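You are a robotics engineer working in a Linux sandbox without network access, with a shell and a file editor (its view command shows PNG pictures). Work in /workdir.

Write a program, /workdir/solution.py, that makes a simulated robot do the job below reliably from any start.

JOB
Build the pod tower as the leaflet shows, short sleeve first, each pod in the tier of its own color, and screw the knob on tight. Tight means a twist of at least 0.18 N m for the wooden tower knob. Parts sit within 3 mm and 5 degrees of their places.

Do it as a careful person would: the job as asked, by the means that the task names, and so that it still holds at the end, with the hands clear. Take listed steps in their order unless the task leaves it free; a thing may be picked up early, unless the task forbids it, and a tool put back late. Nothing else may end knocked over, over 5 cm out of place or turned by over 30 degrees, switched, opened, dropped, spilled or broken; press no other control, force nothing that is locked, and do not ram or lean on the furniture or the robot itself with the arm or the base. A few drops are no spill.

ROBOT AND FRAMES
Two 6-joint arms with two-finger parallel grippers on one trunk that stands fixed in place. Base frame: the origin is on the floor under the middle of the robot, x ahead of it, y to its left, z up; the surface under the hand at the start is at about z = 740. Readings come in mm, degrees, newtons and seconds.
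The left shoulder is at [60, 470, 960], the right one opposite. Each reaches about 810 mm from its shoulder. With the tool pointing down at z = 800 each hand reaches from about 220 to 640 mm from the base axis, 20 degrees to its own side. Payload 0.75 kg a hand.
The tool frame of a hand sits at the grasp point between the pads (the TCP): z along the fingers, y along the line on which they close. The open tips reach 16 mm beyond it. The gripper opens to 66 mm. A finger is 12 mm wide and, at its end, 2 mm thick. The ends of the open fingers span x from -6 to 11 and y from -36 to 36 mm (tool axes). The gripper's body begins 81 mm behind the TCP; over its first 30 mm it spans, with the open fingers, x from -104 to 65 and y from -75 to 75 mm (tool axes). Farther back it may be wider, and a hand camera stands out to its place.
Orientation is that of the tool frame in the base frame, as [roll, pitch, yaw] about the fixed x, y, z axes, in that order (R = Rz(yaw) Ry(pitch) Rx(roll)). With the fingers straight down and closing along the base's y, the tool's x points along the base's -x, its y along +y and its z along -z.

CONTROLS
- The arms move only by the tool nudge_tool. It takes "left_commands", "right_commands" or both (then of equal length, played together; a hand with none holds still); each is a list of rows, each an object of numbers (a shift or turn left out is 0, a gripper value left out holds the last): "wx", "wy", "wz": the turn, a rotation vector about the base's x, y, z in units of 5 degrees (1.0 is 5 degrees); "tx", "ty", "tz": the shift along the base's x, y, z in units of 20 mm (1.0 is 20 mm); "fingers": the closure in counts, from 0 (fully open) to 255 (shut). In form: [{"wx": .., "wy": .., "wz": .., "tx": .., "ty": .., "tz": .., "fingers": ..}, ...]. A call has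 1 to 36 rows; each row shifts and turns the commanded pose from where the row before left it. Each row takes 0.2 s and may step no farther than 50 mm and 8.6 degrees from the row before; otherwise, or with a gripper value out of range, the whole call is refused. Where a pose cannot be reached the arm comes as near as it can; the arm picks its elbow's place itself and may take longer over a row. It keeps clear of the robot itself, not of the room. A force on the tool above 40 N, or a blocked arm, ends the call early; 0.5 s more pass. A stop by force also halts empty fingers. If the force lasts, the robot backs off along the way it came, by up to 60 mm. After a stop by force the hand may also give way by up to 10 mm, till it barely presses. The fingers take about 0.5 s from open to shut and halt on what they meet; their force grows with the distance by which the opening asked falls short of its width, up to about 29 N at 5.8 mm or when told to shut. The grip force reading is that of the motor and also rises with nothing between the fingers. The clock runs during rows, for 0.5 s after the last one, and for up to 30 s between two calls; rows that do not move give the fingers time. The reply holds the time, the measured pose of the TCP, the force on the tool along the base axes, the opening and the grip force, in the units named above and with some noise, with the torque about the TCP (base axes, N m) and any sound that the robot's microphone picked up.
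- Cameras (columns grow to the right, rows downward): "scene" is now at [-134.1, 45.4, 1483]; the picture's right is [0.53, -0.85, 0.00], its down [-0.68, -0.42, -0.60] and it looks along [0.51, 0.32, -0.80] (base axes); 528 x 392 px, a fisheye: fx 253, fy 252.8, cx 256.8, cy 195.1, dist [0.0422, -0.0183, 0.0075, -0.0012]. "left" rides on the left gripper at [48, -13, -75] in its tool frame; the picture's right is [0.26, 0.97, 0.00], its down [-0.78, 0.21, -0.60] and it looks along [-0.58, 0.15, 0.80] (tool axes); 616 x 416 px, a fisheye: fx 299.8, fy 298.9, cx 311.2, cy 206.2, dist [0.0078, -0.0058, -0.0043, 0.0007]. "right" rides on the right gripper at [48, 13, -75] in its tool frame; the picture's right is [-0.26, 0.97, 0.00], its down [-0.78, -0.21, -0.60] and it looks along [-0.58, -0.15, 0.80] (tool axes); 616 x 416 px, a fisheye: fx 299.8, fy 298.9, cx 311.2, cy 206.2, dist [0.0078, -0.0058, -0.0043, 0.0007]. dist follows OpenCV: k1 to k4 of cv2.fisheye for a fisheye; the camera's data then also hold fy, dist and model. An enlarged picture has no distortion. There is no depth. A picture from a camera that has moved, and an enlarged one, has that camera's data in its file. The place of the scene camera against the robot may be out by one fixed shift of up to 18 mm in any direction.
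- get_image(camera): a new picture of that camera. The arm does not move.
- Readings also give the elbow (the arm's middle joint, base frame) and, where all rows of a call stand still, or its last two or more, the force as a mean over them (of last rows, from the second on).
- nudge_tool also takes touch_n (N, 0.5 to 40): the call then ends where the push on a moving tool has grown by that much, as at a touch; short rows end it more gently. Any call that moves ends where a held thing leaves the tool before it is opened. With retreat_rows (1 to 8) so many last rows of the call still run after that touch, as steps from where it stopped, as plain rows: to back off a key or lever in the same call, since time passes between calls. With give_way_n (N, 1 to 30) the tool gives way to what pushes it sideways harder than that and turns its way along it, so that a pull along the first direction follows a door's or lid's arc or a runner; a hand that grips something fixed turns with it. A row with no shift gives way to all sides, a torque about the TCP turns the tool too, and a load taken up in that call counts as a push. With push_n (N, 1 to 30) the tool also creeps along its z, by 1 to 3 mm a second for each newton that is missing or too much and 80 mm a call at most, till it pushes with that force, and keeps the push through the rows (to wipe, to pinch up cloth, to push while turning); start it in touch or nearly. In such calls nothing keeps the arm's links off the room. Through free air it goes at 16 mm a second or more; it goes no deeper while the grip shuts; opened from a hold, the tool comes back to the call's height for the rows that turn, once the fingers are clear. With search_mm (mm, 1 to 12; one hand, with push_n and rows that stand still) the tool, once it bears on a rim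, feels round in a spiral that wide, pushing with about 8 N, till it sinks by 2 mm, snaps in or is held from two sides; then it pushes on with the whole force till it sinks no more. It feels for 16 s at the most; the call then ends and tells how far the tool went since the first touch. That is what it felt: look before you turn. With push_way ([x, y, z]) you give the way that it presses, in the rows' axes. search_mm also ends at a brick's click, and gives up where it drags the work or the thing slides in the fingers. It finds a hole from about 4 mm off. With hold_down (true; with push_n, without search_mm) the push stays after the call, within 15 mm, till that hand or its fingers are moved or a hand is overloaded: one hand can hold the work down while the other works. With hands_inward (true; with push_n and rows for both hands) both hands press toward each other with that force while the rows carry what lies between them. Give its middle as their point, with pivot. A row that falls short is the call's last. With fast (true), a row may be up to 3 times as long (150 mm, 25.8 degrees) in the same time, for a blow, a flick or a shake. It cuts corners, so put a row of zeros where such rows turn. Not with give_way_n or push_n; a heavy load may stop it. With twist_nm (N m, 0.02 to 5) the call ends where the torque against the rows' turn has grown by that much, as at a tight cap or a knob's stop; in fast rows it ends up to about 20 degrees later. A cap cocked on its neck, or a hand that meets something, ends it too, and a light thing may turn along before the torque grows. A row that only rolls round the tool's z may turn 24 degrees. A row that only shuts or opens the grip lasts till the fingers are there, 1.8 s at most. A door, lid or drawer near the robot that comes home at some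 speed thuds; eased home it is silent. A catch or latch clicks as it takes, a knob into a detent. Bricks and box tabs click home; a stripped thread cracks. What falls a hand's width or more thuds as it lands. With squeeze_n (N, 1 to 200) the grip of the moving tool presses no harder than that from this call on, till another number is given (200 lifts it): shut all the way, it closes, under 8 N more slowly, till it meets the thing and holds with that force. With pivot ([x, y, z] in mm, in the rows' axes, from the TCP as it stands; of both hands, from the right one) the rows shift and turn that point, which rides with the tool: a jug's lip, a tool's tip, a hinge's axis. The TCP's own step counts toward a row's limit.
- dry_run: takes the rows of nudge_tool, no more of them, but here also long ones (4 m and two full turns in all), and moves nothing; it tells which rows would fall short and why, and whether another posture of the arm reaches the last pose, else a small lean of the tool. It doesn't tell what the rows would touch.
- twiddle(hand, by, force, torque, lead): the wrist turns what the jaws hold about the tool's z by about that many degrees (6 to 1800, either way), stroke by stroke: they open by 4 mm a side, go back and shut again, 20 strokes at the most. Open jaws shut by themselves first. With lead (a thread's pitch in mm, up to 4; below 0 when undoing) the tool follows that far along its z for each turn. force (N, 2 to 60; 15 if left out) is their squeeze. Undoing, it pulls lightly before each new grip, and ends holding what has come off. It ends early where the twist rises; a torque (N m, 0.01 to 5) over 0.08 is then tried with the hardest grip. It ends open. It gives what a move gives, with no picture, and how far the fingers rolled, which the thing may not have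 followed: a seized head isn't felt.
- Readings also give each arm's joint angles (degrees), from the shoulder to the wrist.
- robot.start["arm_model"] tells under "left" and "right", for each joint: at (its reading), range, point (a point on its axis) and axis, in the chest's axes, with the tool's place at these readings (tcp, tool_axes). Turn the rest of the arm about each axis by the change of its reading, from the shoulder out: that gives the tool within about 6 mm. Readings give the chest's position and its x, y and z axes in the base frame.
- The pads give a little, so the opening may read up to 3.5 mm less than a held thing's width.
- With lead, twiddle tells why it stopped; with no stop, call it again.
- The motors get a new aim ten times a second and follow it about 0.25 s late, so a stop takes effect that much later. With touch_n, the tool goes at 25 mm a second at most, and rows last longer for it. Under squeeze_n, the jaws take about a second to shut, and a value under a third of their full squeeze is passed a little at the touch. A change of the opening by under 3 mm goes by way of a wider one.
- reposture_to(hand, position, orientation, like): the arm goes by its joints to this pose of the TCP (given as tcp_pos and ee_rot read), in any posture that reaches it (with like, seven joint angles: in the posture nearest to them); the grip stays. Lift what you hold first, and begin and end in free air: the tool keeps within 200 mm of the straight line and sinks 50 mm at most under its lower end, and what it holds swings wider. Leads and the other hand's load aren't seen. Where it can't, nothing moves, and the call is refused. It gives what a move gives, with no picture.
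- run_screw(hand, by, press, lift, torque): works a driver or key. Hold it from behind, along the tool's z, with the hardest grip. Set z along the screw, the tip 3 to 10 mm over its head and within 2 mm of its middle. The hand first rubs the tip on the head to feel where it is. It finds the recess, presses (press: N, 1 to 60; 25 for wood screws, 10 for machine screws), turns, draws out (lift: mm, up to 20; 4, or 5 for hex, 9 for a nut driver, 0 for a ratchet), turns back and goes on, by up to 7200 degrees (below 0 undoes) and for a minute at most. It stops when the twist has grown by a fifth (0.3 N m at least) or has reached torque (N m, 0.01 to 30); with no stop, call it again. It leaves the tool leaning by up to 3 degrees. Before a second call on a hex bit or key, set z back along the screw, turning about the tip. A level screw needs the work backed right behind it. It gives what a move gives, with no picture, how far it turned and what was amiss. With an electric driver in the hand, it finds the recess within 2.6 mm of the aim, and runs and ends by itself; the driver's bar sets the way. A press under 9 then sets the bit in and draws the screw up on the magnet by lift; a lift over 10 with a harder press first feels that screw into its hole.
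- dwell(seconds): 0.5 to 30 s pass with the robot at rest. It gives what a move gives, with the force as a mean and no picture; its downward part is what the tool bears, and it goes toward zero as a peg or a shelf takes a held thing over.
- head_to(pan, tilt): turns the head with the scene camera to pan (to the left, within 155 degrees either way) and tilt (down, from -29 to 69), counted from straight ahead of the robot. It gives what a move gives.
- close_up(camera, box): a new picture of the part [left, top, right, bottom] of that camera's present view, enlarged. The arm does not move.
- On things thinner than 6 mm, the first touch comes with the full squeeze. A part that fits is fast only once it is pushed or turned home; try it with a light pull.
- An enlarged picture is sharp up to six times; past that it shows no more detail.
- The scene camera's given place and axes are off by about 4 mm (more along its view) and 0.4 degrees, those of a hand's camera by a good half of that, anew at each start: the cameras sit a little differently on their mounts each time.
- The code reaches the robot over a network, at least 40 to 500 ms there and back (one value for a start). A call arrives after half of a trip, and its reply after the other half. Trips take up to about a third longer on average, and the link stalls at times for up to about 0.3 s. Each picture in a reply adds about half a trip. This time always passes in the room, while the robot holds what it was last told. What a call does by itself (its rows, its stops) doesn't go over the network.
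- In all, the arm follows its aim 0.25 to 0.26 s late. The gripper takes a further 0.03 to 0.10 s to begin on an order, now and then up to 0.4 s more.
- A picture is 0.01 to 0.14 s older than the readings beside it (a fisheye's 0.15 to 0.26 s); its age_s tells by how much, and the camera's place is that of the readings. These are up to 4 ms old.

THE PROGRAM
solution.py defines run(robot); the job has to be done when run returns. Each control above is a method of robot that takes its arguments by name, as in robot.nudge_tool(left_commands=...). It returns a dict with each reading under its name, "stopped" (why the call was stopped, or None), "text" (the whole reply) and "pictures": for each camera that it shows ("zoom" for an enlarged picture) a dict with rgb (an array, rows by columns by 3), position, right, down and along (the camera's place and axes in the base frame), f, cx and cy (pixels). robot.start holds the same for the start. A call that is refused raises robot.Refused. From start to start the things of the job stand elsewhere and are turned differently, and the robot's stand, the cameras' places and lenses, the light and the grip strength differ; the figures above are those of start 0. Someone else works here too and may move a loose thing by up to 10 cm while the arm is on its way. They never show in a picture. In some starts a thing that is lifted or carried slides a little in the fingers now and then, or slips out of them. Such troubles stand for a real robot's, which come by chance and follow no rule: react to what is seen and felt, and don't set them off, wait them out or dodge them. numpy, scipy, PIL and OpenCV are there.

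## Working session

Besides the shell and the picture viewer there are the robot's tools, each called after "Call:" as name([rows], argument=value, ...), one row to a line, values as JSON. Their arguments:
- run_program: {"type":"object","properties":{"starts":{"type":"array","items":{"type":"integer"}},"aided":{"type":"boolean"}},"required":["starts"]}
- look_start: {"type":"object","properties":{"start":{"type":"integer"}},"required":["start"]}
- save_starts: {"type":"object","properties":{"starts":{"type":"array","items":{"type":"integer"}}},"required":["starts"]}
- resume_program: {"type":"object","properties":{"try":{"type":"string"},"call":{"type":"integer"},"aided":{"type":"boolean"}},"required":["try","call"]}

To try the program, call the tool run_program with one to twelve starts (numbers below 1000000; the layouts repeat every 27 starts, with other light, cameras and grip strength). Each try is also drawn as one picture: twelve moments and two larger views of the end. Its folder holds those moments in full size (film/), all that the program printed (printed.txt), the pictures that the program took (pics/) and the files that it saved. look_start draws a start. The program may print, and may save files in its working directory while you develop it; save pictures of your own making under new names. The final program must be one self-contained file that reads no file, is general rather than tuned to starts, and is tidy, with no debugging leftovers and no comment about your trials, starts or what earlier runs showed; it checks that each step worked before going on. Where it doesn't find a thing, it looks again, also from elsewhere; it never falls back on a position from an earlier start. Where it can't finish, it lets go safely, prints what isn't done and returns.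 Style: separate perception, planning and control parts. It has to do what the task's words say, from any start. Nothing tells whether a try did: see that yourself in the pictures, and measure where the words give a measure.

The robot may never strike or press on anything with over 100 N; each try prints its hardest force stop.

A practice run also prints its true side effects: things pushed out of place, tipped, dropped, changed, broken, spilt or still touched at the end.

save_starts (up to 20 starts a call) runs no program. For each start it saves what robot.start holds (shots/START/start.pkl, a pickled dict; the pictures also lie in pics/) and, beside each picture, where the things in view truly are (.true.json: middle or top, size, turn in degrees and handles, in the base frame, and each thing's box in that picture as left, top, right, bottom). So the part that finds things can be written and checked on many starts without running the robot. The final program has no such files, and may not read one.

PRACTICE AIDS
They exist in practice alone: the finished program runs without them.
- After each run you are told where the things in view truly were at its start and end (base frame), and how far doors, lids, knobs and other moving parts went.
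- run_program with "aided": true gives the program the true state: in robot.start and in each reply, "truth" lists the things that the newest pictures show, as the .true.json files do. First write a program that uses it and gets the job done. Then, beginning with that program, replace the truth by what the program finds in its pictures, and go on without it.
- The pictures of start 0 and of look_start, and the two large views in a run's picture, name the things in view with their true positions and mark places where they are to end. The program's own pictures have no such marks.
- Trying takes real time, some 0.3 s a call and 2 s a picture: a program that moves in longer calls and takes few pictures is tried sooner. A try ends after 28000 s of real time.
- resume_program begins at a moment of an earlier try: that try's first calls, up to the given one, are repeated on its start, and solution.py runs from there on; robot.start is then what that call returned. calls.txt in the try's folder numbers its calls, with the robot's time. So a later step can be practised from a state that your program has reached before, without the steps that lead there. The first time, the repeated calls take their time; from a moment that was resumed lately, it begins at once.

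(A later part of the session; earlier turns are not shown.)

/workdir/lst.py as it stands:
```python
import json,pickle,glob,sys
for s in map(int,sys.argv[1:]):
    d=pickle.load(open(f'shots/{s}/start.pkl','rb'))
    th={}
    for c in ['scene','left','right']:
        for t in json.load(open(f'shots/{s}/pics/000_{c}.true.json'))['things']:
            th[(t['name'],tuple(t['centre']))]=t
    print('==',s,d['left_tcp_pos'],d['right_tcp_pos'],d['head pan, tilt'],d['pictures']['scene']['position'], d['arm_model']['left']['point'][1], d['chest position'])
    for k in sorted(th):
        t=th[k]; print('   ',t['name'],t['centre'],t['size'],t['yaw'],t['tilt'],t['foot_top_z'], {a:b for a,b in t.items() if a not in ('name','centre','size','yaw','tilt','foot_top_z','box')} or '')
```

```bash
cd /workdir; python3 lst.py $(seq 6 39) | grep -v "pod \[" | sed 's/\.0//g' | cut -c1-170 | head -330
```

```text
== 6 [362, 207.5, 1043.6] [281.2, -61.1, 1057.7] [6.4, 48.2] [-116.2   10.2 1490.2] [60, 470, 0] [-0.3, -0.1, 959.9]
    brass ferrule [376, -75, 746] [28, 28, 12] 113 0 [740, 752] 
    green tower tier [685, -192, 752] [122, 122, 24] -1 0 [740, 764] 
    long spacer sleeve [562, 290, 767] [21, 21, 54] 121 0 [740, 794] 
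    pod tower foot [603, 44, 824] [125, 125, 169] -82 0 [740, 909] 
    red tower tier [679, 221, 752] [122, 122, 24] -87 0 [740, 764] 
    short spacer sleeve [487, 234, 754] [21, 21, 28] 162 0 [740, 768] 
    wooden tower knob [393, -154, 757] [34, 34, 34] 135 0 [740, 774] 
== 7 [325.3, 138.3, 1050.2] [384, -160.4, 983.6] [-0.9, 41.1] [-1820e+02 -1.5000e+00  1.5021e+03] [60, 470, 0] [-0.1, 0.3, 960]
    brass ferrule [280, 171, 746] [28, 28, 12] 164 0 [740, 752] 
    green tower tier [452, -346, 752] [122, 122, 24] 8 0 [740, 764] 
    long spacer sleeve [270, 284, 767] [21, 21, 54] -24 0 [740, 794] 
    pod tower foot [460, -7, 824] [125, 125, 169] -85 0 [740, 909] 
    red tower tier [443, 187, 752] [122, 122, 24] -65 0 [740, 764] 
    rosemary carton [470, -495, 751] [120, 45, 22] -5 0 [740, 762] 
    short spacer sleeve [313, -242, 754] [21, 21, 28] 152 0 [740, 768] 
    wooden tower knob [579, 49, 757] [34, 34, 34] 33 0 [740, 774] 
== 8 [265.2, 116.3, 1075.5] [329.2, -126.1, 1050.2] [-2.3, 48.5] [-116.    -3.7 1489.7] [60, 470, 0] [-0.1, 0.2, 960]
    brass ferrule [297, -234, 746] [28, 28, 12] 30 0 [740, 752] 
    green tower tier [575, -171, 752] [122, 122, 24] -87 0 [740, 764] 
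    long spacer sleeve [362, 384, 767] [21, 21, 54] 10 0 [740, 794] 
    pod tower foot [521, 38, 824] [125, 125, 169] 81 0 [740, 909] 
    red tower tier [573, 213, 752] [122, 122, 24] 152 0 [740, 764] 
    short spacer sleeve [393, 86, 754] [21, 21, 28] -103 0 [740, 768] 
    wooden tower knob [450, 187, 757] [34, 34, 34] 142 0 [740, 774] 
== 9 [347.8, 231.9, 1084.4] [279.7, -72.1, 1074.6] [15, 35.7] [-107.1   26.7 1511.6] [60, 470, 0] [-0.2, 0.1, 960.1]
    brass ferrule [324, -199, 746] [28, 28, 12] 140 0 [740, 752] 
    green tower tier [556, -141, 752] [122, 122, 24] -104 0 [740, 764] 
    long spacer sleeve [356, 16, 767] [21, 21, 54] -120 0 [740, 794] 
    pod tower foot [553, 70, 824] [125, 125, 169] -163 0 [740, 909] 
    red tower tier [587, 251, 752] [122, 122, 24] 64 0 [740, 764] 
    short spacer sleeve [434, 162, 754] [21, 21, 28] -49 0 [740, 768] 
    wooden tower knob [439, -109, 757] [34, 34, 34] 58 0 [740, 774] 
== 10 [420.1, 213.5, 980.7] [340.1, -92.6, 1011] [-5.6, 42] [-109.5   -9.5 1500.5] [60, 470, 0] [0.2, -0.1, 960]
    brass ferrule [342, -340, 746] [28, 28, 12] 158 0 [740, 752] 
    green tower tier [575, -181, 752] [122, 122, 24] -30 0 [740, 764] 
    long spacer sleeve [439, 72, 767] [21, 21, 54] -102 0 [740, 794] 
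    pod tower foot [548, 72, 824] [125, 125, 169] 160 0 [740, 909] 
    red tower tier [586, 353, 752] [122, 122, 24] 65 0 [740, 764] 
    short spacer sleeve [312, 1, 754] [21, 21, 28] -94 0 [740, 768] 
    whole shallot [372, -451, 755] [54, 34, 31] -20 0 [740, 771] 
    wooden tower knob [557, -54, 757] [34, 34, 34] -168 0 [740, 774] 
== 11 [336.6, 247.4, 1086.5] [349.1, -44.4, 958.3] [3.5, 32.4] [-101.6    6.4 1517.6] [60, 470, 0] [0.1, 0.2, 960]
    brass ferrule [469, -81, 746] [28, 28, 12] 171 0 [740, 752] 
    green tower tier [580, -80, 752] [122, 122, 24] 91 0 [740, 764] 
    long spacer sleeve [483, 189, 767] [21, 21, 54] 51 0 [740, 794] 
    pod tower foot [583, 76, 824] [125, 125, 169] -79 0 [740, 909] 
    red tower tier [599, 320, 752] [122, 122, 24] -149 0 [740, 764] 
    short spacer sleeve [356, 133, 754] [21, 21, 28] 38 0 [740, 768] 
    whole shallot [372, -451, 755] [54, 34, 31] -20 0 [740, 771] 
    wooden tower knob [449, 13, 757] [34, 34, 34] 27 0 [740, 774] 
== 12 [330.7, 123.5, 1000.2] [371.9, -187.9, 1024.6] [-12, 68.8] [-145.5  -13.1 1462.2] [60, 470, 0] [-0.1, 0, 960]
    brass ferrule [280, -39, 746] [28, 28, 12] 173 0 [740, 752] 
    green tower tier [531, -298, 752] [122, 122, 24] -151 0 [740, 764] 
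    long spacer sleeve [288, 227, 767] [21, 21, 54] -68 0 [740, 794] 
    pod tower foot [533, -74, 824] [125, 125, 169] -164 0 [740, 909] 
    red tower tier [560, 150, 752] [122, 122, 24] 1 0 [740, 764] 
    short spacer sleeve [432, 65, 754] [21, 21, 28] 44 0 [740, 768] 
    whole shallot [322, -501, 755] [54, 34, 31] -20 0 [740, 771] 
    wooden tower knob [361, -124, 757] [34, 34, 34] -47 0 [740, 774] 
== 13 [275, 88.1, 1063.3] [314.7, -159.8, 1041.3] [9.7, 57] [-127.7   13.6 1476.9] [60, 470, 0] [0, -0.1, 960.1]
    brass ferrule [597, 81, 746] [28, 28, 12] 130 0 [740, 752] 
    green tower tier [580, -62, 752] [122, 122, 24] 75 0 [740, 764] 
    long spacer sleeve [363, -44, 767] [21, 21, 54] -178 0 [740, 794] 
    pod tower foot [437, 146, 824] [125, 125, 169] 179 0 [740, 909] 
    red tower tier [594, 277, 752] [122, 122, 24] 0 0 [740, 764] 
    short spacer sleeve [581, 138, 754] [21, 21, 28] 96 0 [740, 768] 
    whole shallot [372, -401, 755] [54, 34, 31] -20 0 [740, 771] 
    wooden tower knob [464, 302, 757] [34, 34, 34] 129 0 [740, 774] 
== 14 [343.8, 78.6, 1036.4] [385.9, -264.9, 1076.3] [-10.7, 59.5] [-131.3  -14.4 1473.6] [60, 470, 0] [0.2, 0.1, 960]
    brass ferrule [416, -242, 746] [28, 28, 12] 2 0 [740, 752] 
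    green tower tier [591, -316, 752] [122, 122, 24] 1 0 [740, 764] 
    long spacer sleeve [311, -118, 767] [21, 21, 54] 148 0 [740, 794] 
    pod tower foot [461, -52, 824] [125, 125, 169] -93 0 [740, 909] 
    red tower tier [541, 115, 752] [122, 122, 24] -72 0 [740, 764] 
    short spacer sleeve [641, -179, 754] [21, 21, 28] 19 0 [740, 768] 
    whole shallot [372, -551, 755] [54, 34, 31] -20 0 [740, 771] 
    wooden tower knob [606, -18, 757] [34, 34, 34] -72 0 [740, 774] 
== 15 [334.3, 113.6, 980.1] [375.1, -182.1, 1005.1] [6.7, 45.2] [-113.    11.1 1495.1] [60, 470, 0] [0, -0, 960.1]
    brass ferrule [310, -194, 746] [28, 28, 12] -65 0 [740, 752] 
    green tower tier [512, -286, 752] [122, 122, 24] -175 0 [740, 764] 
    long spacer sleeve [312, 40, 767] [21, 21, 54] -176 0 [740, 794] 
    pod tower foot [577, -117, 824] [125, 125, 169] -166 0 [740, 909] 
    red tower tier [572, 202, 752] [122, 122, 24] 0 0 [740, 764] 
    short spacer sleeve [457, -186, 754] [21, 21, 28] -141 0 [740, 768] 
    whole shallot [372, -551, 755] [54, 34, 31] -20 0 [740, 771] 
    wooden tower knob [566, 43, 757] [34, 34, 34] 87 0 [740, 774] 
== 16 [326.9, 132.5, 1007.3] [259.5, -126.9, 1080.5] [-18.1, 57.2] [-130.8  -25.  1476.7] [60, 470, 0] [-0, -0.2, 960.1]
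    brass ferrule [299, -266, 746] [28, 28, 12] -38 0 [740, 752] 
    green tower tier [525, -140, 752] [122, 122, 24] -6 0 [740, 764] 
    long spacer sleeve [264, -108, 767] [21, 21, 54] -144 0 [740, 794] 
    pod tower foot [441, 26, 824] [125, 125, 169] 3 0 [740, 909] 
    red tower tier [555, 215, 752] [122, 122, 24] 72 0 [740, 764] 
    short spacer sleeve [291, 91, 754] [21, 21, 28] 166 0 [740, 768] 
    wooden tower knob [420, 159, 757] [34, 34, 34] 39 0 [740, 774] 
== 17 [360, 211.9, 1054.3] [342.2, -83.9, 1005.4] [-7.6, 33.6] [-103.1  -13.9 1515.4] [60, 470, 0] [-0.1, 0, 960]
    brass ferrule [326, 225, 746] [28, 28, 12] 48 0 [740, 752] 
    green tower tier [584, -91, 752] [122, 122, 24] -89 0 [740, 764] 
    long spacer sleeve [459, 302, 767] [21, 21, 54] -117 0 [740, 794] 
    pod tower foot [511, 99, 824] [125, 125, 169] -88 0 [740, 909] 
    red tower tier [579, 270, 752] [122, 122, 24] -92 0 [740, 764] 
    short spacer sleeve [328, 57, 754] [21, 21, 28] 156 0 [740, 768] 
    whole shallot [372, -401, 755] [54, 34, 31] -20 0 [740, 771] 
    wooden tower knob [454, -74, 757] [34, 34, 34] 81 0 [740, 774] 
== 18 [414.3, 342.5, 985.8] [350.9, -22.1, 952.5] [-22.3, 50.6] [-125.   -33.7 1486.4] [60, 470, 0] [-0.1, -0, 960.1]
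    brass ferrule [466, -84, 746] [28, 28, 12] -54 0 [740, 752] 
    green tower tier [624, -141, 752] [122, 122, 24] 164 0 [740, 764] 
    leaflet [790, 196, 873] [420, 193, 265] -88 0 [740, 1005] 
    long spacer sleeve [401, 333, 767] [21, 21, 54] 38 0 [740, 794] 
    pod tower foot [492, 89, 824] [125, 125, 169] -87 0 [740, 909] 
    red tower tier [526, 235, 752] [122, 122, 24] -1 0 [740, 764] 
    short spacer sleeve [397, 63, 754] [21, 21, 28] -107 0 [740, 768] 
    wooden tower knob [371, 3, 757] [34, 34, 34] -117 0 [740, 774] 
== 19 [278.5, 74.3, 1053.4] [367.5, -196.9, 992.7] [-9, 27.6] [ -99.9  -16.9 1526.6] [60, 470, 0] [0.1, 0.1, 960.1]
    brass ferrule [416, -36, 746] [28, 28, 12] 91 0 [740, 752] 
    green tower tier [618, -165, 752] [122, 122, 24] 95 0 [740, 764] 
    long spacer sleeve [378, 21, 767] [21, 21, 54] -127 0 [740, 794] 
    pod tower foot [566, -2, 824] [125, 125, 169] -157 0 [740, 909] 
    red tower tier [607, 167, 752] [122, 122, 24] -82 0 [740, 764] 
    short spacer sleeve [397, -121, 754] [21, 21, 28] -78 0 [740, 768] 
    whole shallot [422, -501, 755] [54, 34, 31] -20 0 [740, 771] 
    wooden tower knob [597, -353, 757] [34, 34, 34] -174 0 [740, 774] 
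== 20 [378.2, 175.8, 988.4] [341.6, -85.8, 991.5] [-11.7, 35.4] [-105.6  -21.1 1512.1] [60, 470, 0] [0, -0.1, 959.9]
    brass ferrule [319, -259, 746] [28, 28, 12] 152 0 [740, 752] 
    green tower tier [601, -78, 752] [122, 122, 24] -85 0 [740, 764] 
    long spacer sleeve [447, 278, 767] [21, 21, 54] -43 0 [740, 794] 
    pod tower foot [542, 88, 824] [125, 125, 169] 158 0 [740, 909] 
    red tower tier [563, 253, 752] [122, 122, 24] -92 0 [740, 764] 
    short spacer sleeve [385, 61, 754] [21, 21, 28] -88 0 [740, 768] 
    whole shallot [372, -401, 755] [54, 34, 31] -20 0 [740, 771] 
    wooden tower knob [384, -154, 757] [34, 34, 34] -107 0 [740, 774] 
== 21 [316.1, 157.1, 1057.3] [326.5, -133.4, 993.9] [6.6, 67.1] [-141.8    7.6 1464.1] [60, 470, 0] [0, -0.1, 960.1]
    brass ferrule [363, -4, 746] [28, 28, 12] -173 0 [740, 752] 
    green tower tier [568, -156, 752] [122, 122, 24] -93 0 [740, 764] 
    long spacer sleeve [435, 104, 767] [21, 21, 54] 95 0 [740, 794] 
    pod tower foot [560, 83, 824] [125, 125, 169] 108 0 [740, 909] 
    red tower tier [604, 307, 752] [122, 122, 24] -79 0 [740, 764] 
    short spacer sleeve [393, 126, 754] [21, 21, 28] 7 0 [740, 768] 
    whole shallot [372, -451, 755] [54, 34, 31] -20 0 [740, 771] 
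    wooden tower knob [430, -169, 757] [34, 34, 34] -46 0 [740, 774] 
== 22 [396.7, 315.6, 1083.6] [348.8, -49, 958.4] [19.6, 43.7] [-116.4   32.3 1497.6] [60, 470, 0] [0, 0.1, 959.9]
    brass ferrule [357, 75, 746] [28, 28, 12] 13 0 [740, 752] 
    green tower tier [569, -173, 752] [122, 122, 24] -167 0 [740, 764] 
    leaflet [768, 4, 873] [420, 193, 265] -86 0 [740, 1005] 
    long spacer sleeve [390, 130, 767] [21, 21, 54] 108 0 [740, 794] 
    pod tower foot [549, 51, 824] [125, 125, 169] 78 0 [740, 909] 
    red tower tier [549, 231, 752] [122, 122, 24] -90 0 [740, 764] 
    short spacer sleeve [288, 333, 754] [21, 21, 28] 109 0 [740, 768] 
    wooden tower knob [433, 24, 757] [34, 34, 34] -70 0 [740, 774] 
== 23 [436.7, 340.5, 980.5] [352.6, 0.9, 957.4] [14.8, 30.6] [-103.8   27.3 1521. ] [60, 470, 0] [0, -0.1, 959.9]
    brass ferrule [307, -116, 746] [28, 28, 12] 11 0 [740, 752] 
    green tower tier [508, -49, 752] [122, 122, 24] 129 0 [740, 764] 
    long spacer sleeve [437, 331, 767] [21, 21, 54] 20 0 [740, 794] 
    pod tower foot [584, 122, 824] [125, 125, 169] 89 0 [740, 909] 
    red tower tier [588, 337, 752] [122, 122, 24] 162 0 [740, 764] 
    short spacer sleeve [482, 495, 754] [21, 21, 28] -107 0 [740, 768] 
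    whole shallot [372, -351, 755] [54, 34, 31] -20 0 [740, 771] 
    wooden tower knob [554, -187, 757] [34, 34, 34] -113 0 [740, 774] 
== 24 [427.1, 231.8, 995.6] [273.3, -93.6, 1061.4] [-13.7, 68.8] [-145.9  -14.9 1462.2] [60, 470, 0] [0.1, -0.2, 960]
    brass ferrule [398, -17, 746] [28, 28, 12] -128 0 [740, 752] 
    green tower tier [644, -164, 752] [122, 122, 24] 52 0 [740, 764] 
    long spacer sleeve [360, 125, 767] [21, 21, 54] 165 0 [740, 794] 
    pod tower foot [543, 30, 824] [125, 125, 169] -86 0 [740, 909] 
    red tower tier [659, 212, 752] [122, 122, 24] 39 0 [740, 764] 
    short spacer sleeve [657, 43, 754] [21, 21, 28] 34 0 [740, 768] 
    wooden tower knob [468, 197, 757] [34, 34, 34] 123 0 [740, 774] 
== 25 [433.4, 375.6, 1053.5] [403.6, -101.7, 958.3] [30.1, 44.2] [-124.2   48.  1496.8] [60, 470, 0] [-0, 0, 959.9]
    brass ferrule [405, 152, 746] [28, 28, 12] 108 0 [740, 752] 
    green tower tier [601, -20, 752] [122, 122, 24] 91 0 [740, 764] 
    long spacer sleeve [341, 200, 767] [21, 21, 54] -40 0 [740, 794] 
    pod tower foot [543, 150, 824] [125, 125, 169] 164 0 [740, 909] 
    red tower tier [567, 309, 752] [122, 122, 24] -94 0 [740, 764] 
    short spacer sleeve [423, 296, 754] [21, 21, 28] 153 0 [740, 768] 
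    whole shallot [372, -351, 755] [54, 34, 31] -20 0 [740, 771] 
    wooden tower knob [348, 108, 757] [34, 34, 34] 28 0 [740, 774] 
== 26 [343.5, 326.2, 1072] [351.7, -0.2, 957.6] [19.9, 34.8] [-109.3   35.3 1513.1] [60, 470, 0] [0.1, -0.1, 960]
    brass ferrule [461, 248, 746] [28, 28, 12] -88 0 [740, 752] 
    green tower tier [500, -214, 752] [122, 122, 24] 95 0 [740, 764] 
    long spacer sleeve [438, -68, 767] [21, 21, 54] -145 0 [740, 794] 
    pod tower foot [562, 83, 824] [125, 125, 169] -10 0 [740, 909] 
    red tower tier [616, 332, 752] [122, 122, 24] 84 0 [740, 764] 
    short spacer sleeve [453, 96, 754] [21, 21, 28] -29 0 [740, 768] 
    wooden tower knob [449, 155, 757] [34, 34, 34] 58 0 [740, 774] 
== 27 [363.9, 278.4, 994.3] [281.9, -59.5, 1059.8] [20.5, 34.6] [-109.5   36.5 1513.6] [60, 470, 0] [-0.1, 0.1, 960.1]
    brass ferrule [472, -131, 746] [28, 28, 12] 154 0 [740, 752] 
    green tower tier [584, -128, 752] [122, 122, 24] 7 0 [740, 764] 
    long spacer sleeve [366, 194, 767] [21, 21, 54] 67 0 [740, 794] 
    pod tower foot [607, 110, 824] [125, 125, 169] -94 0 [740, 909] 
    red tower tier [601, 288, 752] [122, 122, 24] -167 0 [740, 764] 
    wooden tower knob [346, 81, 757] [34, 34, 34] -101 0 [740, 774] 
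== 28 [350.6, 31.8, 957.8] [383.4, -291.8, 1013.6] [-18, 68.8] [-147.2  -19.5 1462.2] [60, 470, 0] [-0, 0, 960]
    brass ferrule [600, -170, 746] [28, 28, 12] 127 0 [740, 752] 
    green tower tier [577, -414, 752] [122, 122, 24] 4 0 [740, 764] 
    long spacer sleeve [351, -258, 767] [21, 21, 54] -143 0 [740, 794] 
    pod tower foot [494, -200, 824] [125, 125, 169] 83 0 [740, 909] 
    red tower tier [581, -30, 752] [122, 122, 24] 108 0 [740, 764] 
    short spacer sleeve [442, -30, 754] [21, 21, 28] -104 0 [740, 768] 
    whole shallot [372, -651, 755] [54, 34, 31] -20 0 [740, 771] 
    wooden tower knob [303, -147, 757] [34, 34, 34] 117 0 [740, 774] 
== 29 [264.8, 116.8, 1066.4] [374.3, -181.9, 1001] [11, 45] [-113.8   18.2 1495.5] [60, 470, 0] [0.1, -0.1, 959.9]
    brass ferrule [393, -111, 746] [28, 28, 12] 57 0 [740, 752] 
    green tower tier [667, -253, 752] [122, 122, 24] 0 0 [740, 764] 
    long spacer sleeve [406, 218, 767] [21, 21, 54] -104 0 [740, 794] 
    pod tower foot [458, 22, 824] [125, 125, 169] -146 0 [740, 909] 
    red tower tier [584, 225, 752] [122, 122, 24] 5 0 [740, 764] 
    short spacer sleeve [496, -113, 754] [21, 21, 28] -164 0 [740, 768] 
    whole shallot [372, -501, 755] [54, 34, 31] -20 0 [740, 771] 
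    wooden tower knob [596, -92, 757] [34, 34, 34] -157 0 [740, 774] 
== 30 [302.1, 183, 1072.4] [327.9, -129.4, 991.3] [12.1, 63.2] [-137.    15.  1468.8] [60, 470, 0] [0.1, -0.1, 960]
    brass ferrule [280, -32, 746] [28, 28, 12] -26 0 [740, 752] 
    green tower tier [500, -116, 752] [122, 122, 24] -88 0 [740, 764] 
    long spacer sleeve [358, -102, 767] [21, 21, 54] -43 0 [740, 794] 
    pod tower foot [412, 56, 824] [125, 125, 169] -83 0 [740, 909] 
    red tower tier [524, 223, 752] [122, 122, 24] -82 0 [740, 764] 
    short spacer sleeve [270, 112, 754] [21, 21, 28] 174 0 [740, 768] 
    whole shallot [322, -451, 755] [54, 34, 31] -20 0 [740, 771] 
    wooden tower knob [531, -278, 757] [34, 34, 34] 176 0 [740, 774] 
== 31 [333.9, 114.5, 1032] [332.9, -115.4, 988.5] [-22.8, 68.8] [-149.   -24.3 1462.2] [60, 470, 0] [0, -0, 959.9]
    brass ferrule [363, -48, 746] [28, 28, 12] -102 0 [740, 752] 
    green tower tier [547, -307, 752] [122, 122, 24] -157 0 [740, 764] 
    long spacer sleeve [315, 10, 767] [21, 21, 54] -33 0 [740, 794] 
    pod tower foot [490, -8, 824] [125, 125, 169] -88 0 [740, 909] 
    red tower tier [598, 205, 752] [122, 122, 24] 148 0 [740, 764] 
    short spacer sleeve [411, -118, 754] [21, 21, 28] 171 0 [740, 768] 
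    wooden tower knob [455, 199, 757] [34, 34, 34] 30 0 [740, 774] 
== 32 [331.7, 120.4, 1014.2] [349.9, -228.2, 1086.4] [18.6, 60.8] [-135.8   24.  1471.9] [60, 470, 0] [0, 0.1, 960]
    brass ferrule [399, -275, 746] [28, 28, 12] 34 0 [740, 752] 
    green tower tier [584, -225, 752] [122, 122, 24] 63 0 [740, 764] 
    long spacer sleeve [454, -92, 767] [21, 21, 54] -149 0 [740, 794] 
    pod tower foot [571, -15, 824] [125, 125, 169] 58 0 [740, 909] 
    red tower tier [545, 215, 752] [122, 122, 24] -87 0 [740, 764] 
    short spacer sleeve [453, 61, 754] [21, 21, 28] 66 0 [740, 768] 
    whole shallot [372, -501, 755] [54, 34, 31] -20 0 [740, 771] 
    wooden tower knob [350, 32, 757] [34, 34, 34] 88 0 [740, 774] 
== 33 [368.5, 195.7, 1019.5] [329.8, -124.4, 1040] [-8.3, 27.5] [ -99.6  -15.6 1526.8] [60, 470, 0] [-0, -0, 959.9]
    brass ferrule [376, -76, 746] [28, 28, 12] 113 0 [740, 752] 
    green tower tier [685, -192, 752] [122, 122, 24] -1 0 [740, 764] 
    long spacer sleeve [563, 290, 767] [21, 21, 54] 121 0 [740, 794] 
    pod tower foot [603, 44, 824] [125, 125, 169] -82 0 [740, 909] 
    red tower tier [680, 221, 752] [122, 122, 24] -87 0 [740, 764] 
    short spacer sleeve [487, 234, 754] [21, 21, 28] 162 0 [740, 768] 
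    wooden tower knob [393, -155, 757] [34, 34, 34] 135 0 [740, 774] 
== 34 [364.7, 203.4, 1006.5] [382.4, -163.7, 986.4] [-2.4, 34.8] [-103.2   -4.4 1513.1] [60, 470, 0] [-0.1, -0, 960]
    brass ferrule [280, 171, 746] [28, 28, 12] 164 0 [740, 752] 
    green tower tier [452, -346, 752] [122, 122, 24] 8 0 [740, 764] 
    long spacer sleeve [270, 284, 767] [21, 21, 54] -24 0 [740, 794] 
    pod tower foot [460, -7, 824] [125, 125, 169] -85 0 [740, 909] 
    red tower tier [443, 187, 752] [122, 122, 24] -65 0 [740, 764] 
    short spacer sleeve [313, -242, 754] [21, 21, 28] 152 0 [740, 768] 
    whole shallot [322, -501, 755] [54, 34, 31] -20 0 [740, 771] 
    wooden tower knob [579, 49, 757] [34, 34, 34] 33 0 [740, 774] 
== 35 [316.9, 157.2, 1063.9] [326.5, -133.5, 1036.2] [13.5, 31.6] [-103.7   24.8 1519.1] [60, 470, 0] [0, -0, 960.2]
    brass ferrule [297, -234, 746] [28, 28, 12] 30 0 [740, 752] 
    green tower tier [575, -172, 752] [122, 122, 24] -87 0 [740, 764] 
    long spacer sleeve [362, 384, 767] [21, 21, 54] 10 0 [740, 794] 
    pod tower foot [521, 38, 824] [125, 125, 169] 81 0 [740, 909] 
    red tower tier [573, 213, 752] [122, 122, 24] 152 0 [740, 764] 
    short spacer sleeve [393, 86, 754] [21, 21, 28] -103 0 [740, 768] 
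    wooden tower knob [450, 187, 757] [34, 34, 34] 142 0 [740, 774] 
== 36 [430.2, 261.2, 996.7] [278.3, -76.9, 1073.8] [-19.2, 68.8] [-147.6  -20.7 1462.2] [60, 470, 0] [0.1, 0.1, 960]
    brass ferrule [324, -199, 746] [28, 28, 12] 140 0 [740, 752] 
    green tower tier [556, -141, 752] [122, 122, 24] -104 0 [740, 764] 
    long spacer sleeve [356, 16, 767] [21, 21, 54] -120 0 [740, 794] 
    pod tower foot [553, 70, 824] [125, 125, 169] -163 0 [740, 909] 
    red tower tier [587, 251, 752] [122, 122, 24] 64 0 [740, 764] 
    short spacer sleeve [434, 162, 754] [21, 21, 28] -49 0 [740, 768] 
    wooden tower knob [439, -109, 757] [34, 34, 34] 58 0 [740, 774] 
== 37 [361, 209.7, 1018.7] [284.1, -49.3, 1059.2] [10, 53] [-122.7   14.9 1482.8] [60, 470, 0] [0.2, -0.1, 959.9]
    brass ferrule [342, -340, 746] [28, 28, 12] 158 0 [740, 752] 
    green tower tier [575, -181, 752] [122, 122, 24] -30 0 [740, 764] 
    long spacer sleeve [439, 72, 767] [21, 21, 54] -102 0 [740, 794] 
    pod tower foot [548, 72, 824] [125, 125, 169] 160 0 [740, 909] 
    red tower tier [586, 353, 752] [122, 122, 24] 65 0 [740, 764] 
    short spacer sleeve [312, 1, 754] [21, 21, 28] -94 0 [740, 768] 
    wooden tower knob [557, -54, 757] [34, 34, 34] -168 0 [740, 774] 
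== 38 [351.5, 225.3, 1060.7] [346.8, -62.9, 1024.4] [-16.2, 30.5] [-104.4  -29.8 1521.1] [60, 470, 0] [0.1, -0.2, 960.2]
    brass ferrule [469, -81, 746] [28, 28, 12] 171 0 [740, 752] 
    green tower tier [580, -80, 752] [122, 122, 24] 91 0 [740, 764] 
    long spacer sleeve [483, 189, 767] [21, 21, 54] 51 0 [740, 794] 
    pod tower foot [583, 76, 824] [125, 125, 169] -79 0 [740, 909] 
    red tower tier [599, 320, 752] [122, 122, 24] -149 0 [740, 764] 
    short spacer sleeve [356, 133, 754] [21, 21, 28] 38 0 [740, 768] 
    wooden tower knob [449, 13, 757] [34, 34, 34] 27 0 [740, 774] 
== 39 [319.8, 150.6, 1015.4] [318.6, -151.3, 1054.5] [14.9, 56.8] [-129.    20.8 1477.3] [60, 470, 0] [0.1, -0, 960.1]
    brass ferrule [280, -39, 746] [28, 28, 12] 173 0 [740, 752] 
    green tower tier [531, -298, 752] [122, 122, 24] -151 0 [740, 764] 
    long spacer sleeve [288, 227, 767] [21, 21, 54] -68 0 [740, 794] 
    pod tower foot [533, -74, 824] [125, 125, 169] -164 0 [740, 909] 
    red tower tier [560, 150, 752] [122, 122, 24] 1 0 [740, 764] 
    short spacer sleeve [432, 65, 754] [21, 21, 28] 44 0 [740, 768] 
    wooden tower knob [361, -124, 757] [34, 34, 34] -47 0 [740, 774] 
```

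```bash
cd /workdir; cat > mont.py <<'E'
import pickle,sys,numpy as np,cv2
cam=sys.argv[1]; out=sys.argv[2]; ss=list(map(int,sys.argv[3:]))
ims=[]
for s in ss:
    d=pickle.load(open(f'shots/{s}/start.pkl','rb'))
    im=d['pictures'][cam]['rgb'].copy()
    cv2.putText(im,str(s),(5,20),0,0.7,(255,255,0),2)
    ims.append(im)
while len(ims)%3: ims.append(ims[0]*0)
cv2.imwrite(out,np.vstack([np.hstack(ims[i:i+3]) for i in range(0,len(ims),3)])[...,::-1])
E
python3 mont.py scene m1.png 0 1 2 3 4 5 6 7 8; python3 mont.py scene m2.png 9 10 11 12 13 14 15 16 17;python3 mont.py scene m3.png 18 19 20 21 22 23 24 25 26
```

```text
(no output)
```

View /workdir/m1.png

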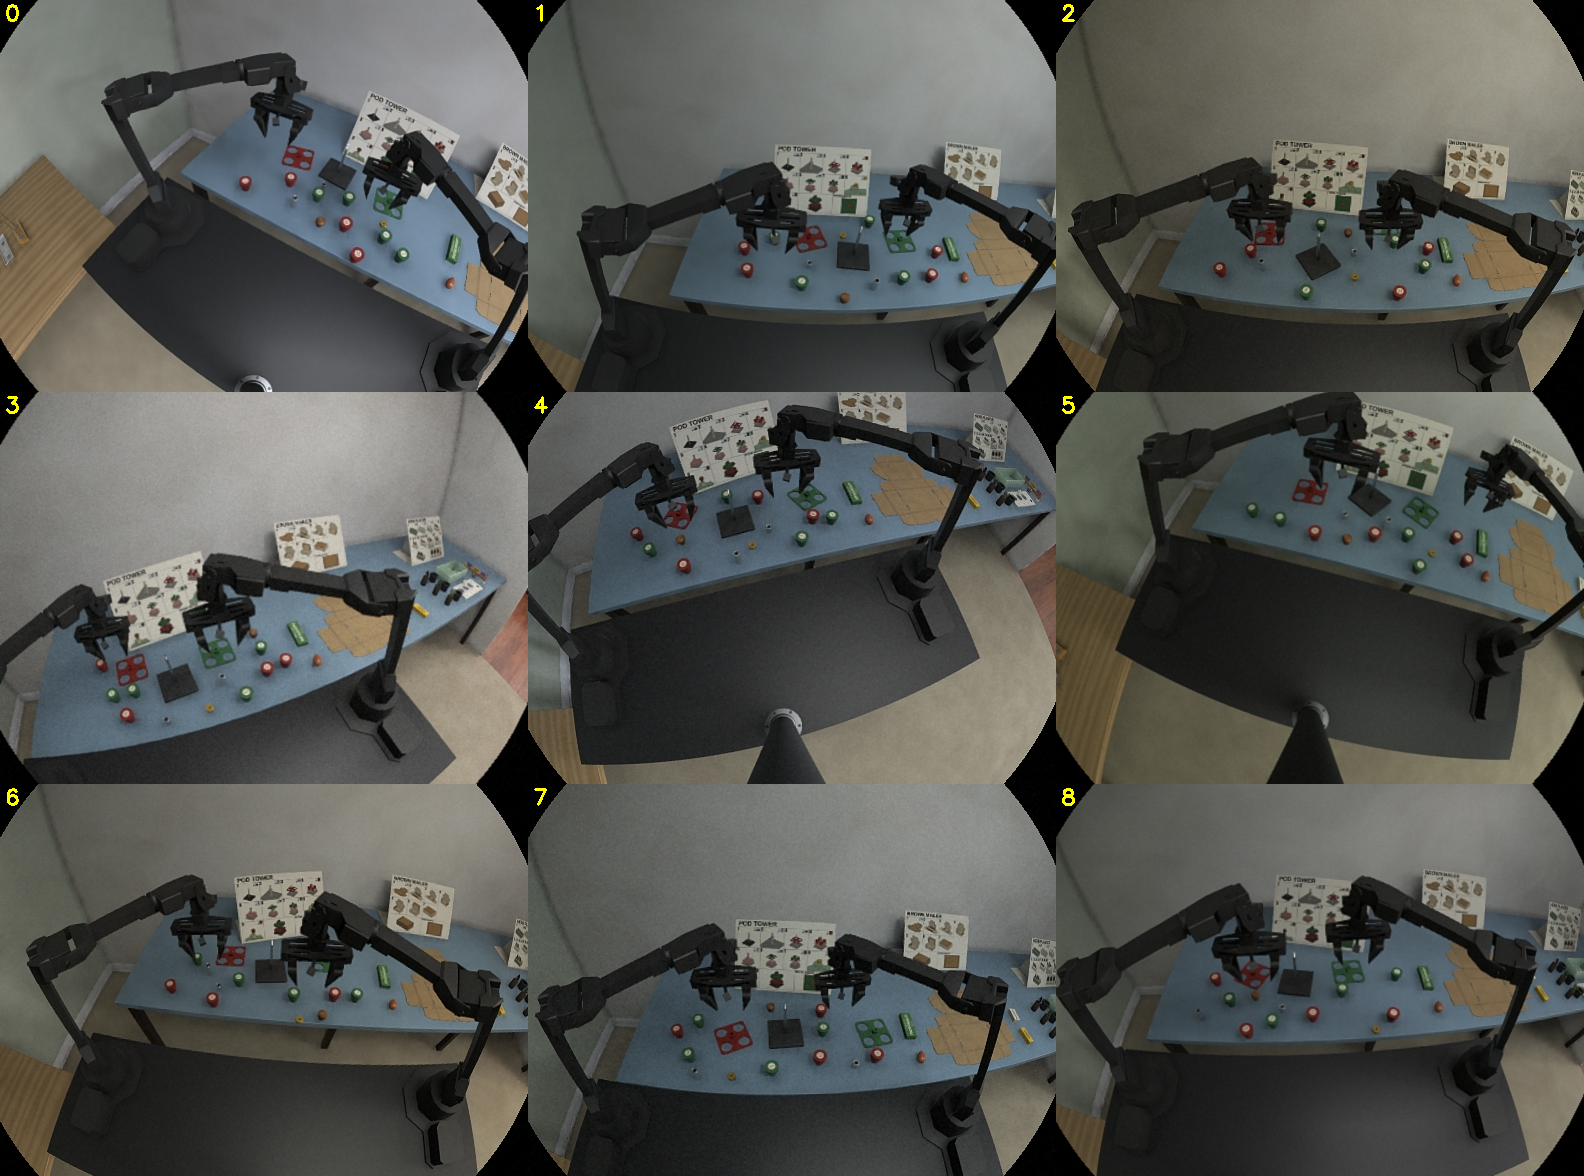

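View /workdir/m3.png

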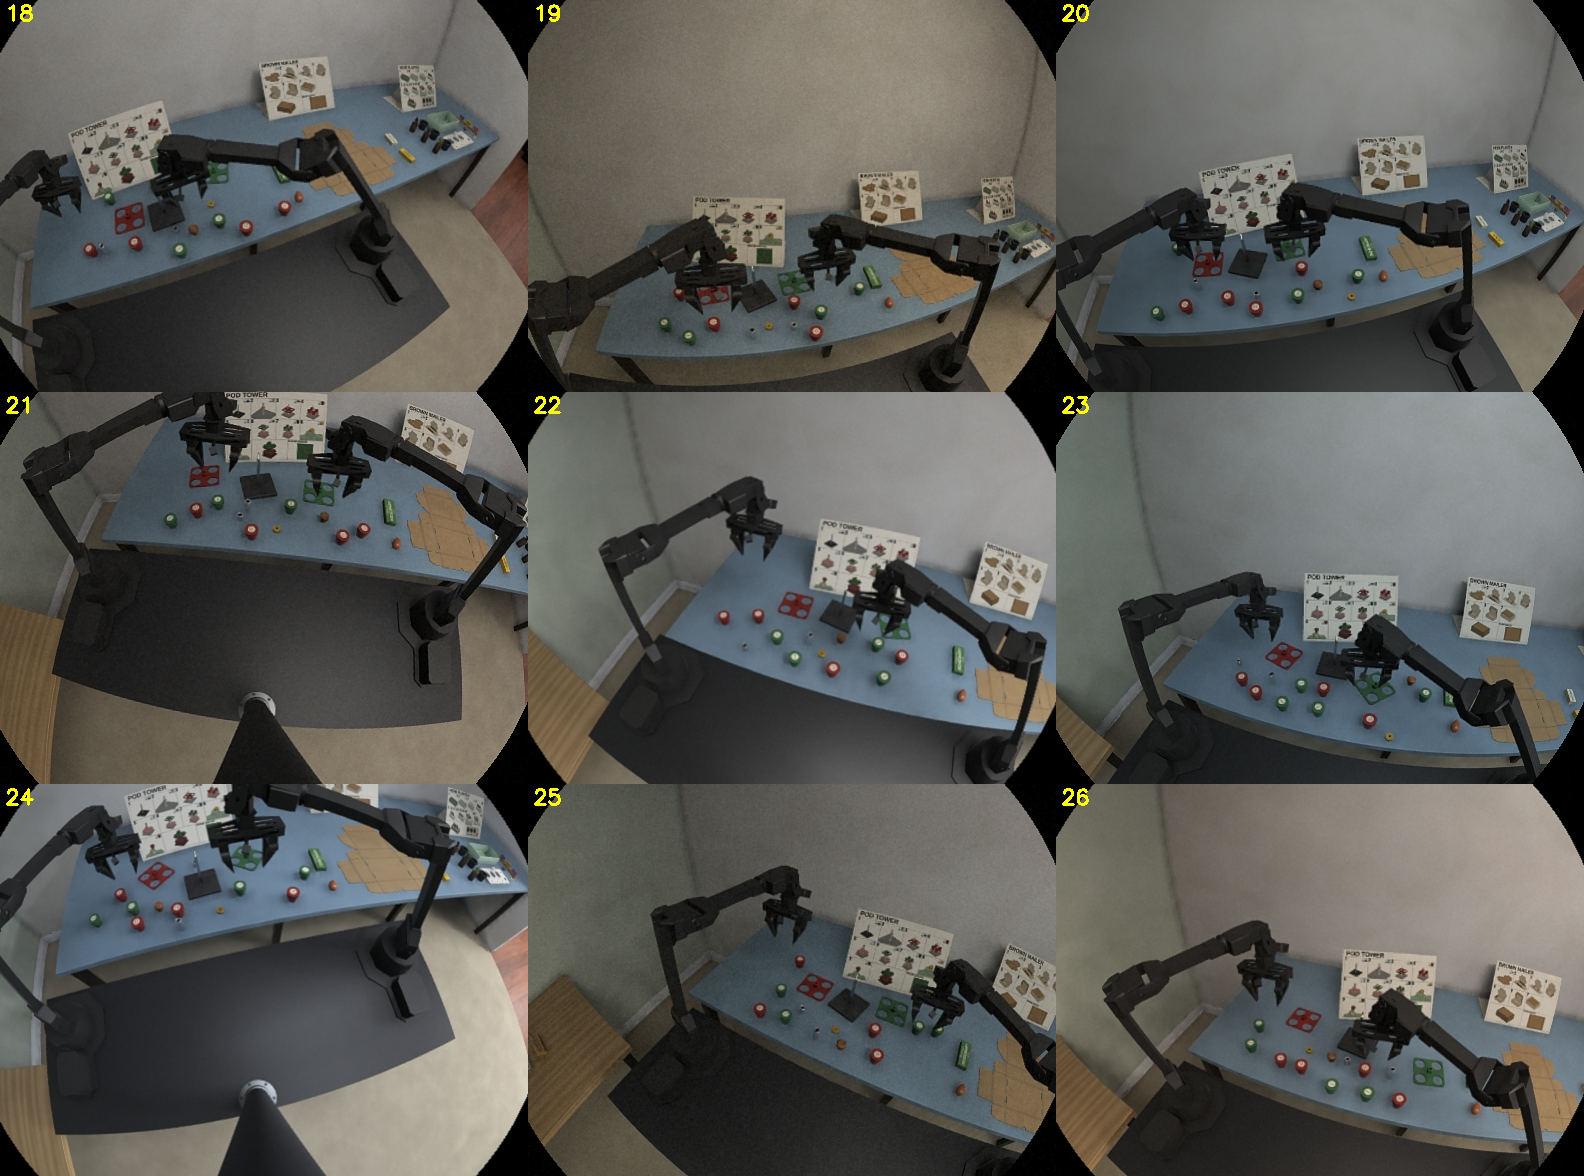

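```bash
cd /workdir; cat > solution.py <<'E'
import numpy as np, cv2, pickle
def run(robot):
    r=robot.head_to(pan=0,tilt=38)
    print(r['text'])
    n=12
    r=robot.nudge_tool(left_commands=[dict(tx=-0.2,ty=1.0,tz=0)]*n,right_commands=[dict(tx=-0.2,ty=-1.7,tz=0.4)]*n)
    print(r['text']); print(list(r['pictures']), [k for k in r])
    r=robot.get_image(camera='scene')
    print(r['text'])
    p=r['pictures']['scene']
    for box in ([205,135,315,220],[205,135,260,180],[255,135,310,180],[205,170,260,215],[255,170,310,215],[190,200,320,300]):
        r=robot.close_up(camera='scene',box=box)
        print(r['text']); print({k:(v if k!='rgb' else v.shape) for k,v in r['pictures']['zoom'].items()})
E
```

```text
(no output)
```

Call:
run_program(starts=[22], aided=true)

```text
start 22: the program ran to its end; ended at 5 s after 9 calls; force stops 0; side effects: none; picture: runs/004_start22/film.png
truly, at the start (base frame, mm): pod tower foot middle [549.0, 51.0, 824.0], turned 78.0 degrees; short spacer sleeve middle [288.0, 333.0, 754.0], turned 109.0 degrees; red tower tier middle [549.0, 231.0, 752.0], turned -90.0 degrees; dark roast pod middle [370.0, 460.0, 762.0], turned -122.0 degrees; dark roast pod middle [296.0, 25.0, 762.0], turned 87.0 degrees; dark roast pod middle [410.0, -199.0, 762.0], turned 163.0 degrees; dark roast pod middle [423.0, 340.0, 762.0], turned 176.0 degrees; long spacer sleeve middle [390.0, 130.0, 767.0], turned 108.0 degrees; green tower tier middle [569.0, -173.0, 752.0], turned -167.0 degrees; decaf pod middle [439.0, -107.0, 762.0], turned 122.0 degrees; decaf pod middle [295.0, 153.0, 762.0], turned -168.0 degrees; decaf pod middle [357.0, 239.0, 762.0], turned -116.0 degrees; decaf pod middle [311.0, -143.0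, 762.0], turned -65.0 degrees; brass ferrule middle [357.0, 75.0, 746.0], turned 13.0 degrees; wooden tower knob middle [433.0, 24.0, 757.0], turned -70.0 degrees; leaflet middle [768.0, 4.0, 873.0], turned -86.0 degrees
truly, at the end (base frame, mm): pod tower foot middle [549.0, 51.0, 824.0], turned 78.0 degrees; short spacer sleeve middle [288.0, 333.0, 754.0], turned 109.0 degrees; red tower tier middle [549.0, 231.0, 752.0], turned -90.0 degrees; dark roast pod middle [370.0, 460.0, 762.0], turned -122.0 degrees; dark roast pod middle [296.0, 25.0, 762.0], turned 87.0 degrees; dark roast pod middle [410.0, -199.0, 762.0], turned 163.0 degrees; dark roast pod middle [423.0, 340.0, 762.0], turned 176.0 degrees; long spacer sleeve middle [390.0, 130.0, 767.0], turned 108.0 degrees; green tower tier middle [569.0, -173.0, 752.0], turned -167.0 degrees; decaf pod middle [439.0, -107.0, 762.0], turned 122.0 degrees; decaf pod middle [295.0, 153.0, 762.0], turned -168.0 degrees; decaf pod middle [357.0, 239.0, 762.0], turned -116.0 degrees; decaf pod middle [311.0, -143.0, 762.0], turned -65.0 degrees; brass ferrule middle [357.0, 75.0, 746.0], turned 13.0 degrees; wooden tower knob middle [433.0, 24.0, 757.0], turned -70.0 degrees; whole shallot middle [322.0, -451.0, 755.0], turned -20.0 degrees
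[[1.0, 0.0, 0.0], [0.0, 1.0, 0.0], [0.0, 0.0, 1.0]]
head pan, tilt: [0.0, 38.1]
[] ['stopped', 'text', 't', 'left_tcp_pos', 'left_ee_rot', 'left_ft_force', 'left_ft_torque', 'left_grip_width', 'left_gripper_force', 'left_joint angles', 'left_elbow', 'right_tcp_pos', 'right_ee_rot', 'right_ft_force', 'right_ft_torque', 'right_grip_width', 'right_gripper_force', 'right_joint angles', 'right_elbow', "left joints allow a turn about the tool's z of", "right joints allow a turn about the tool's z of", 'chest position', 'chest axes', 'head pan, tilt', 'truth', 'pictures']
taken
4.65 times; it has an f, cx and cy of its own
{'position': array([-105.6,   -0. , 1507.3]), 'right': array([ 2.e-04, -1.e+00,  0.e+00]), 'down': array([-6.166e-01, -1.000e-04, -7.873e-01]), 'along': array([ 7.873e-01,  1.000e-04, -6.166e-01]), 'f': 1176.6, 'cx': 248.0, 'cy': 349.4, 'age_s': 0.222, 'rgb': (528, 528, 3)}
7.79 times; it has an f, cx and cy of its own
{'position': array([-105.6,   -0. , 1507.3]), 'right': array([ 2.e-04, -1.e+00,  0.e+00]), 'down': array([-6.166e-01, -1.000e-04, -7.873e-01]), 'along': array([ 7.873e-01,  1.000e-04, -6.166e-01]), 'f': 1969.7, 'cx': 458.9, 'cy': 563.5, 'age_s': 0.205, 'rgb': (528, 528, 3)}
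7.79 times; it has an f, cx and cy of its own
{'position': array([-105.6,   -0. , 1507.3]), 'right': array([ 2.e-04, -1.e+00,  0.e+00]), 'down': array([-6.166e-01, -1.000e-04, -7.873e-01]), 'along': array([ 7.873e-01,  1.000e-04, -6.166e-01]), 'f': 1969.7, 'cx': 58.0, 'cy': 563.5, 'age_s': 0.221, 'rgb': (528, 528, 3)}
7.79 times; it has an f, cx and cy of its own
{'position': array([-105.6,   -0. , 1507.3]), 'right': array([ 2.e-04, -1.e+00,  0.e+00]), 'down': array([-6.166e-01, -1.000e-04, -7.873e-01]), 'along': array([ 7.873e-01,  1.000e-04, -6.166e-01]), 'f': 1969.7, 'cx': 455.9, 'cy': 284.3, 'age_s': 0.228, 'rgb': (528, 528, 3)}
7.79 times; it has an f, cx and cy of its own
{'position': array([-105.6,   -0. , 1507.3]), 'right': array([ 2.e-04, -1.e+00,  0.e+00]), 'down': array([-6.166e-01, -1.000e-04, -7.873e-01]), 'along': array([ 7.873e-01,  1.000e-04, -6.166e-01]), 'f': 1969.7, 'cx': 60.4, 'cy': 284.3, 'age_s': 0.211, 'rgb': (528, 528, 3)}
3.77 times; it has an f, cx and cy of its own
{'position': array([-105.6,   -0. , 1507.3]), 'right': array([ 2.e-04, -1.e+00,  0.e+00]), 'down': array([-6.166e-01, -1.000e-04, -7.873e-01]), 'along': array([ 7.873e-01,  1.000e-04, -6.166e-01]), 'f': 954.8, 'cx': 271.4, 'cy': 41.1, 'age_s': 0.228, 'rgb': (528, 528, 3)}
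```

```bash
cd /workdir; ls -R runs/004_start22; cat runs/004_start22/printed.txt | head -70; cat runs/004_start22/calls.txt
```

```text
runs/004_start22:
calls.txt
film
film.png
pics
printed.txt
solution.py

runs/004_start22/film:
00_0s.png
01_0s.png
02_0s.png
03_4s.png
04_4s.png
05_4s.png
06_4s.png
07_4s.png
08_4s.png
09_5s.png
10_5s.png
11_5s.png

runs/004_start22/pics:
000_left.json
000_left.png
000_right.json
000_right.png
000_scene.json
000_scene.png
003_scene.json
003_scene.png
004_zoom.json
004_zoom.png
005_zoom.json
005_zoom.png
006_zoom.json
006_zoom.png
007_zoom.json
007_zoom.png
008_zoom.json
008_zoom.png
009_zoom.json
009_zoom.png
t: 1.3
left_tcp_pos: [396.5, 315.8, 1083.6]
left_ee_rot: [179.5, -0.7, 180.0]
left_ft_force: [-0.6, 0.2, 0.9]
left_ft_torque: [-0.02, 0.1, 0.02]
left_grip_width: 66.1
left_gripper_force: 0.0
left_joint angles: [24.7, 2.9, 0.0, 82.0, -0.2, 96.0, 24.6]
left_elbow: [128.2, 438.9, 1257.0]
right_tcp_pos: [348.7, -48.8, 958.1]
right_ee_rot: [-179.3, -0.5, -179.9]
right_ft_force: [1.1, 1.1, 0.3]
right_ft_torque: [-0.08, 0.01, 0.02]
right_grip_width: 66.1
right_gripper_force: 0.0
right_joint angles: [55.6, 33.2, 0.0, 60.7, 0.0, 86.9, 55.4]
right_elbow: [181.1, -293.0, 1178.1]
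chest position: [0.0, 0.1, 959.9]
chest axes: [[1.0, 0.0, 0.0], [0.0, 1.0, 0.0], [0.0, 0.0, 1.0]]
head pan, tilt: [0.0, 38.1]
t: 4.3
left_tcp_pos: [350.7, 554.4, 1084.3]
left_ee_rot: [-179.8, -0.8, -179.9]
left_ft_force: [1.8, 0.9, 1.5]
left_ft_torque: [-0.05, 0.08, 0.0]
left_grip_width: 66.1
left_gripper_force: 0.0
left_joint angles: [-16.2, -10.0, 0.0, 96.6, 0.0, 94.4, -16.1]
left_elbow: [66.1, 472.1, 1266.0]
right_tcp_pos: [302.5, -457.0, 1059.8]
right_ee_rot: [179.7, -0.5, -179.9]
right_ft_force: [2.0, 0.1, 1.1]
right_ft_torque: [0.03, -0.08, 0.02]
right_grip_width: 66.1
right_gripper_force: 0.1
right_joint angles: [2.8, -21.6, 0.0, 111.9, 0.4, 90.3, 2.7]
right_elbow: [5.0, -473.0, 1260.9]
left joints allow a turn about the tool's z of: [150.0, -190.0]
right joints allow a turn about the tool's z of: [170.0, -170.0]
chest position: [0.0, 0.1, 959.9]
chest axes: [[1.0, 0.0, 0.0], [0.0, 1.0, 0.0], [0.0, 0.0, 1.0]]
head pan, tilt: [0.0, 38.1]
[] ['stopped', 'text', 't', 'left_tcp_pos', 'left_ee_rot', 'left_ft_force', 'left_ft_torque', 'left_grip_width', 'left_gripper_force', 'left_joint angles', 'left_elbow', 'right_tcp_pos', 'right_ee_rot', 'right_ft_force', 'right_ft_torque', 'right_grip_width', 'right_gripper_force', 'right_joint angles', 'right_elbow', "left joints allow a turn about the tool's z of", "right joints allow a turn about the tool's z of", 'chest position', 'chest axes', 'head pan, tilt', 'truth', 'pictures']
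taken
4.65 times; it has an f, cx and cy of its own
{'position': array([-105.6,   -0. , 1507.3]), 'right': array([ 2.e-04, -1.e+00,  0.e+00]), 'down': array([-6.166e-01, -1.000e-04, -7.873e-01]), 'along': array([ 7.873e-01,  1.000e-04, -6.166e-01]), 'f': 1176.6, 'cx': 248.0, 'cy': 349.4, 'age_s': 0.222, 'rgb': (528, 528, 3)}
7.79 times; it has an f, cx and cy of its own
{'position': array([-105.6,   -0. , 1507.3]), 'right': array([ 2.e-04, -1.e+00,  0.e+00]), 'down': array([-6.166e-01, -1.000e-04, -7.873e-01]), 'along': array([ 7.873e-01,  1.000e-04, -6.166e-01]), 'f': 1969.7, 'cx': 458.9, 'cy': 563.5, 'age_s': 0.205, 'rgb': (528, 528, 3)}
7.79 times; it has an f, cx and cy of its own
{'position': array([-105.6,   -0. , 1507.3]), 'right': array([ 2.e-04, -1.e+00,  0.e+00]), 'down': array([-6.166e-01, -1.000e-04, -7.873e-01]), 'along': array([ 7.873e-01,  1.000e-04, -6.166e-01]), 'f': 1969.7, 'cx': 58.0, 'cy': 563.5, 'age_s': 0.221, 'rgb': (528, 528, 3)}
7.79 times; it has an f, cx and cy of its own
{'position': array([-105.6,   -0. , 1507.3]), 'right': array([ 2.e-04, -1.e+00,  0.e+00]), 'down': array([-6.166e-01, -1.000e-04, -7.873e-01]), 'along': array([ 7.873e-01,  1.000e-04, -6.166e-01]), 'f': 1969.7, 'cx': 455.9, 'cy': 284.3, 'age_s': 0.228, 'rgb': (528, 528, 3)}
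7.79 times; it has an f, cx and cy of its own
{'position': array([-105.6,   -0. , 1507.3]), 'right': array([ 2.e-04, -1.e+00,  0.e+00]), 'down': array([-6.166e-01, -1.000e-04, -7.873e-01]), 'along': array([ 7.873e-01,  1.000e-04, -6.166e-01]), 'f': 1969.7, 'cx': 60.4, 'cy': 284.3, 'age_s': 0.211, 'rgb': (528, 528, 3)}
3.77 times; it has an f, cx and cy of its own
{'position': array([-105.6,   -0. , 1507.3]), 'right': array([ 2.e-04, -1.e+00,  0.e+00]), 'down': array([-6.166e-01, -1.000e-04, -7.873e-01]), 'along': array([ 7.873e-01,  1.000e-04, -6.166e-01]), 'f': 954.8, 'cx': 271.4, 'cy': 41.1, 'age_s': 0.228, 'rgb': (528, 528, 3)}
1 1.3 s head_to
2 4.3 s nudge_tool
3 4.4 s get_image
4 4.6 s close_up
5 4.7 s close_up
6 4.9 s close_up
7 5.0 s close_up
8 5.2 s close_up
9 5.3 s close_up
```

View /workdir/runs/004_start22/pics/004_zoom.png

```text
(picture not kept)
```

View /workdir/runs/004_start22/pics/009_zoom.png

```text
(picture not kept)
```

View /workdir/runs/004_start22/film.png

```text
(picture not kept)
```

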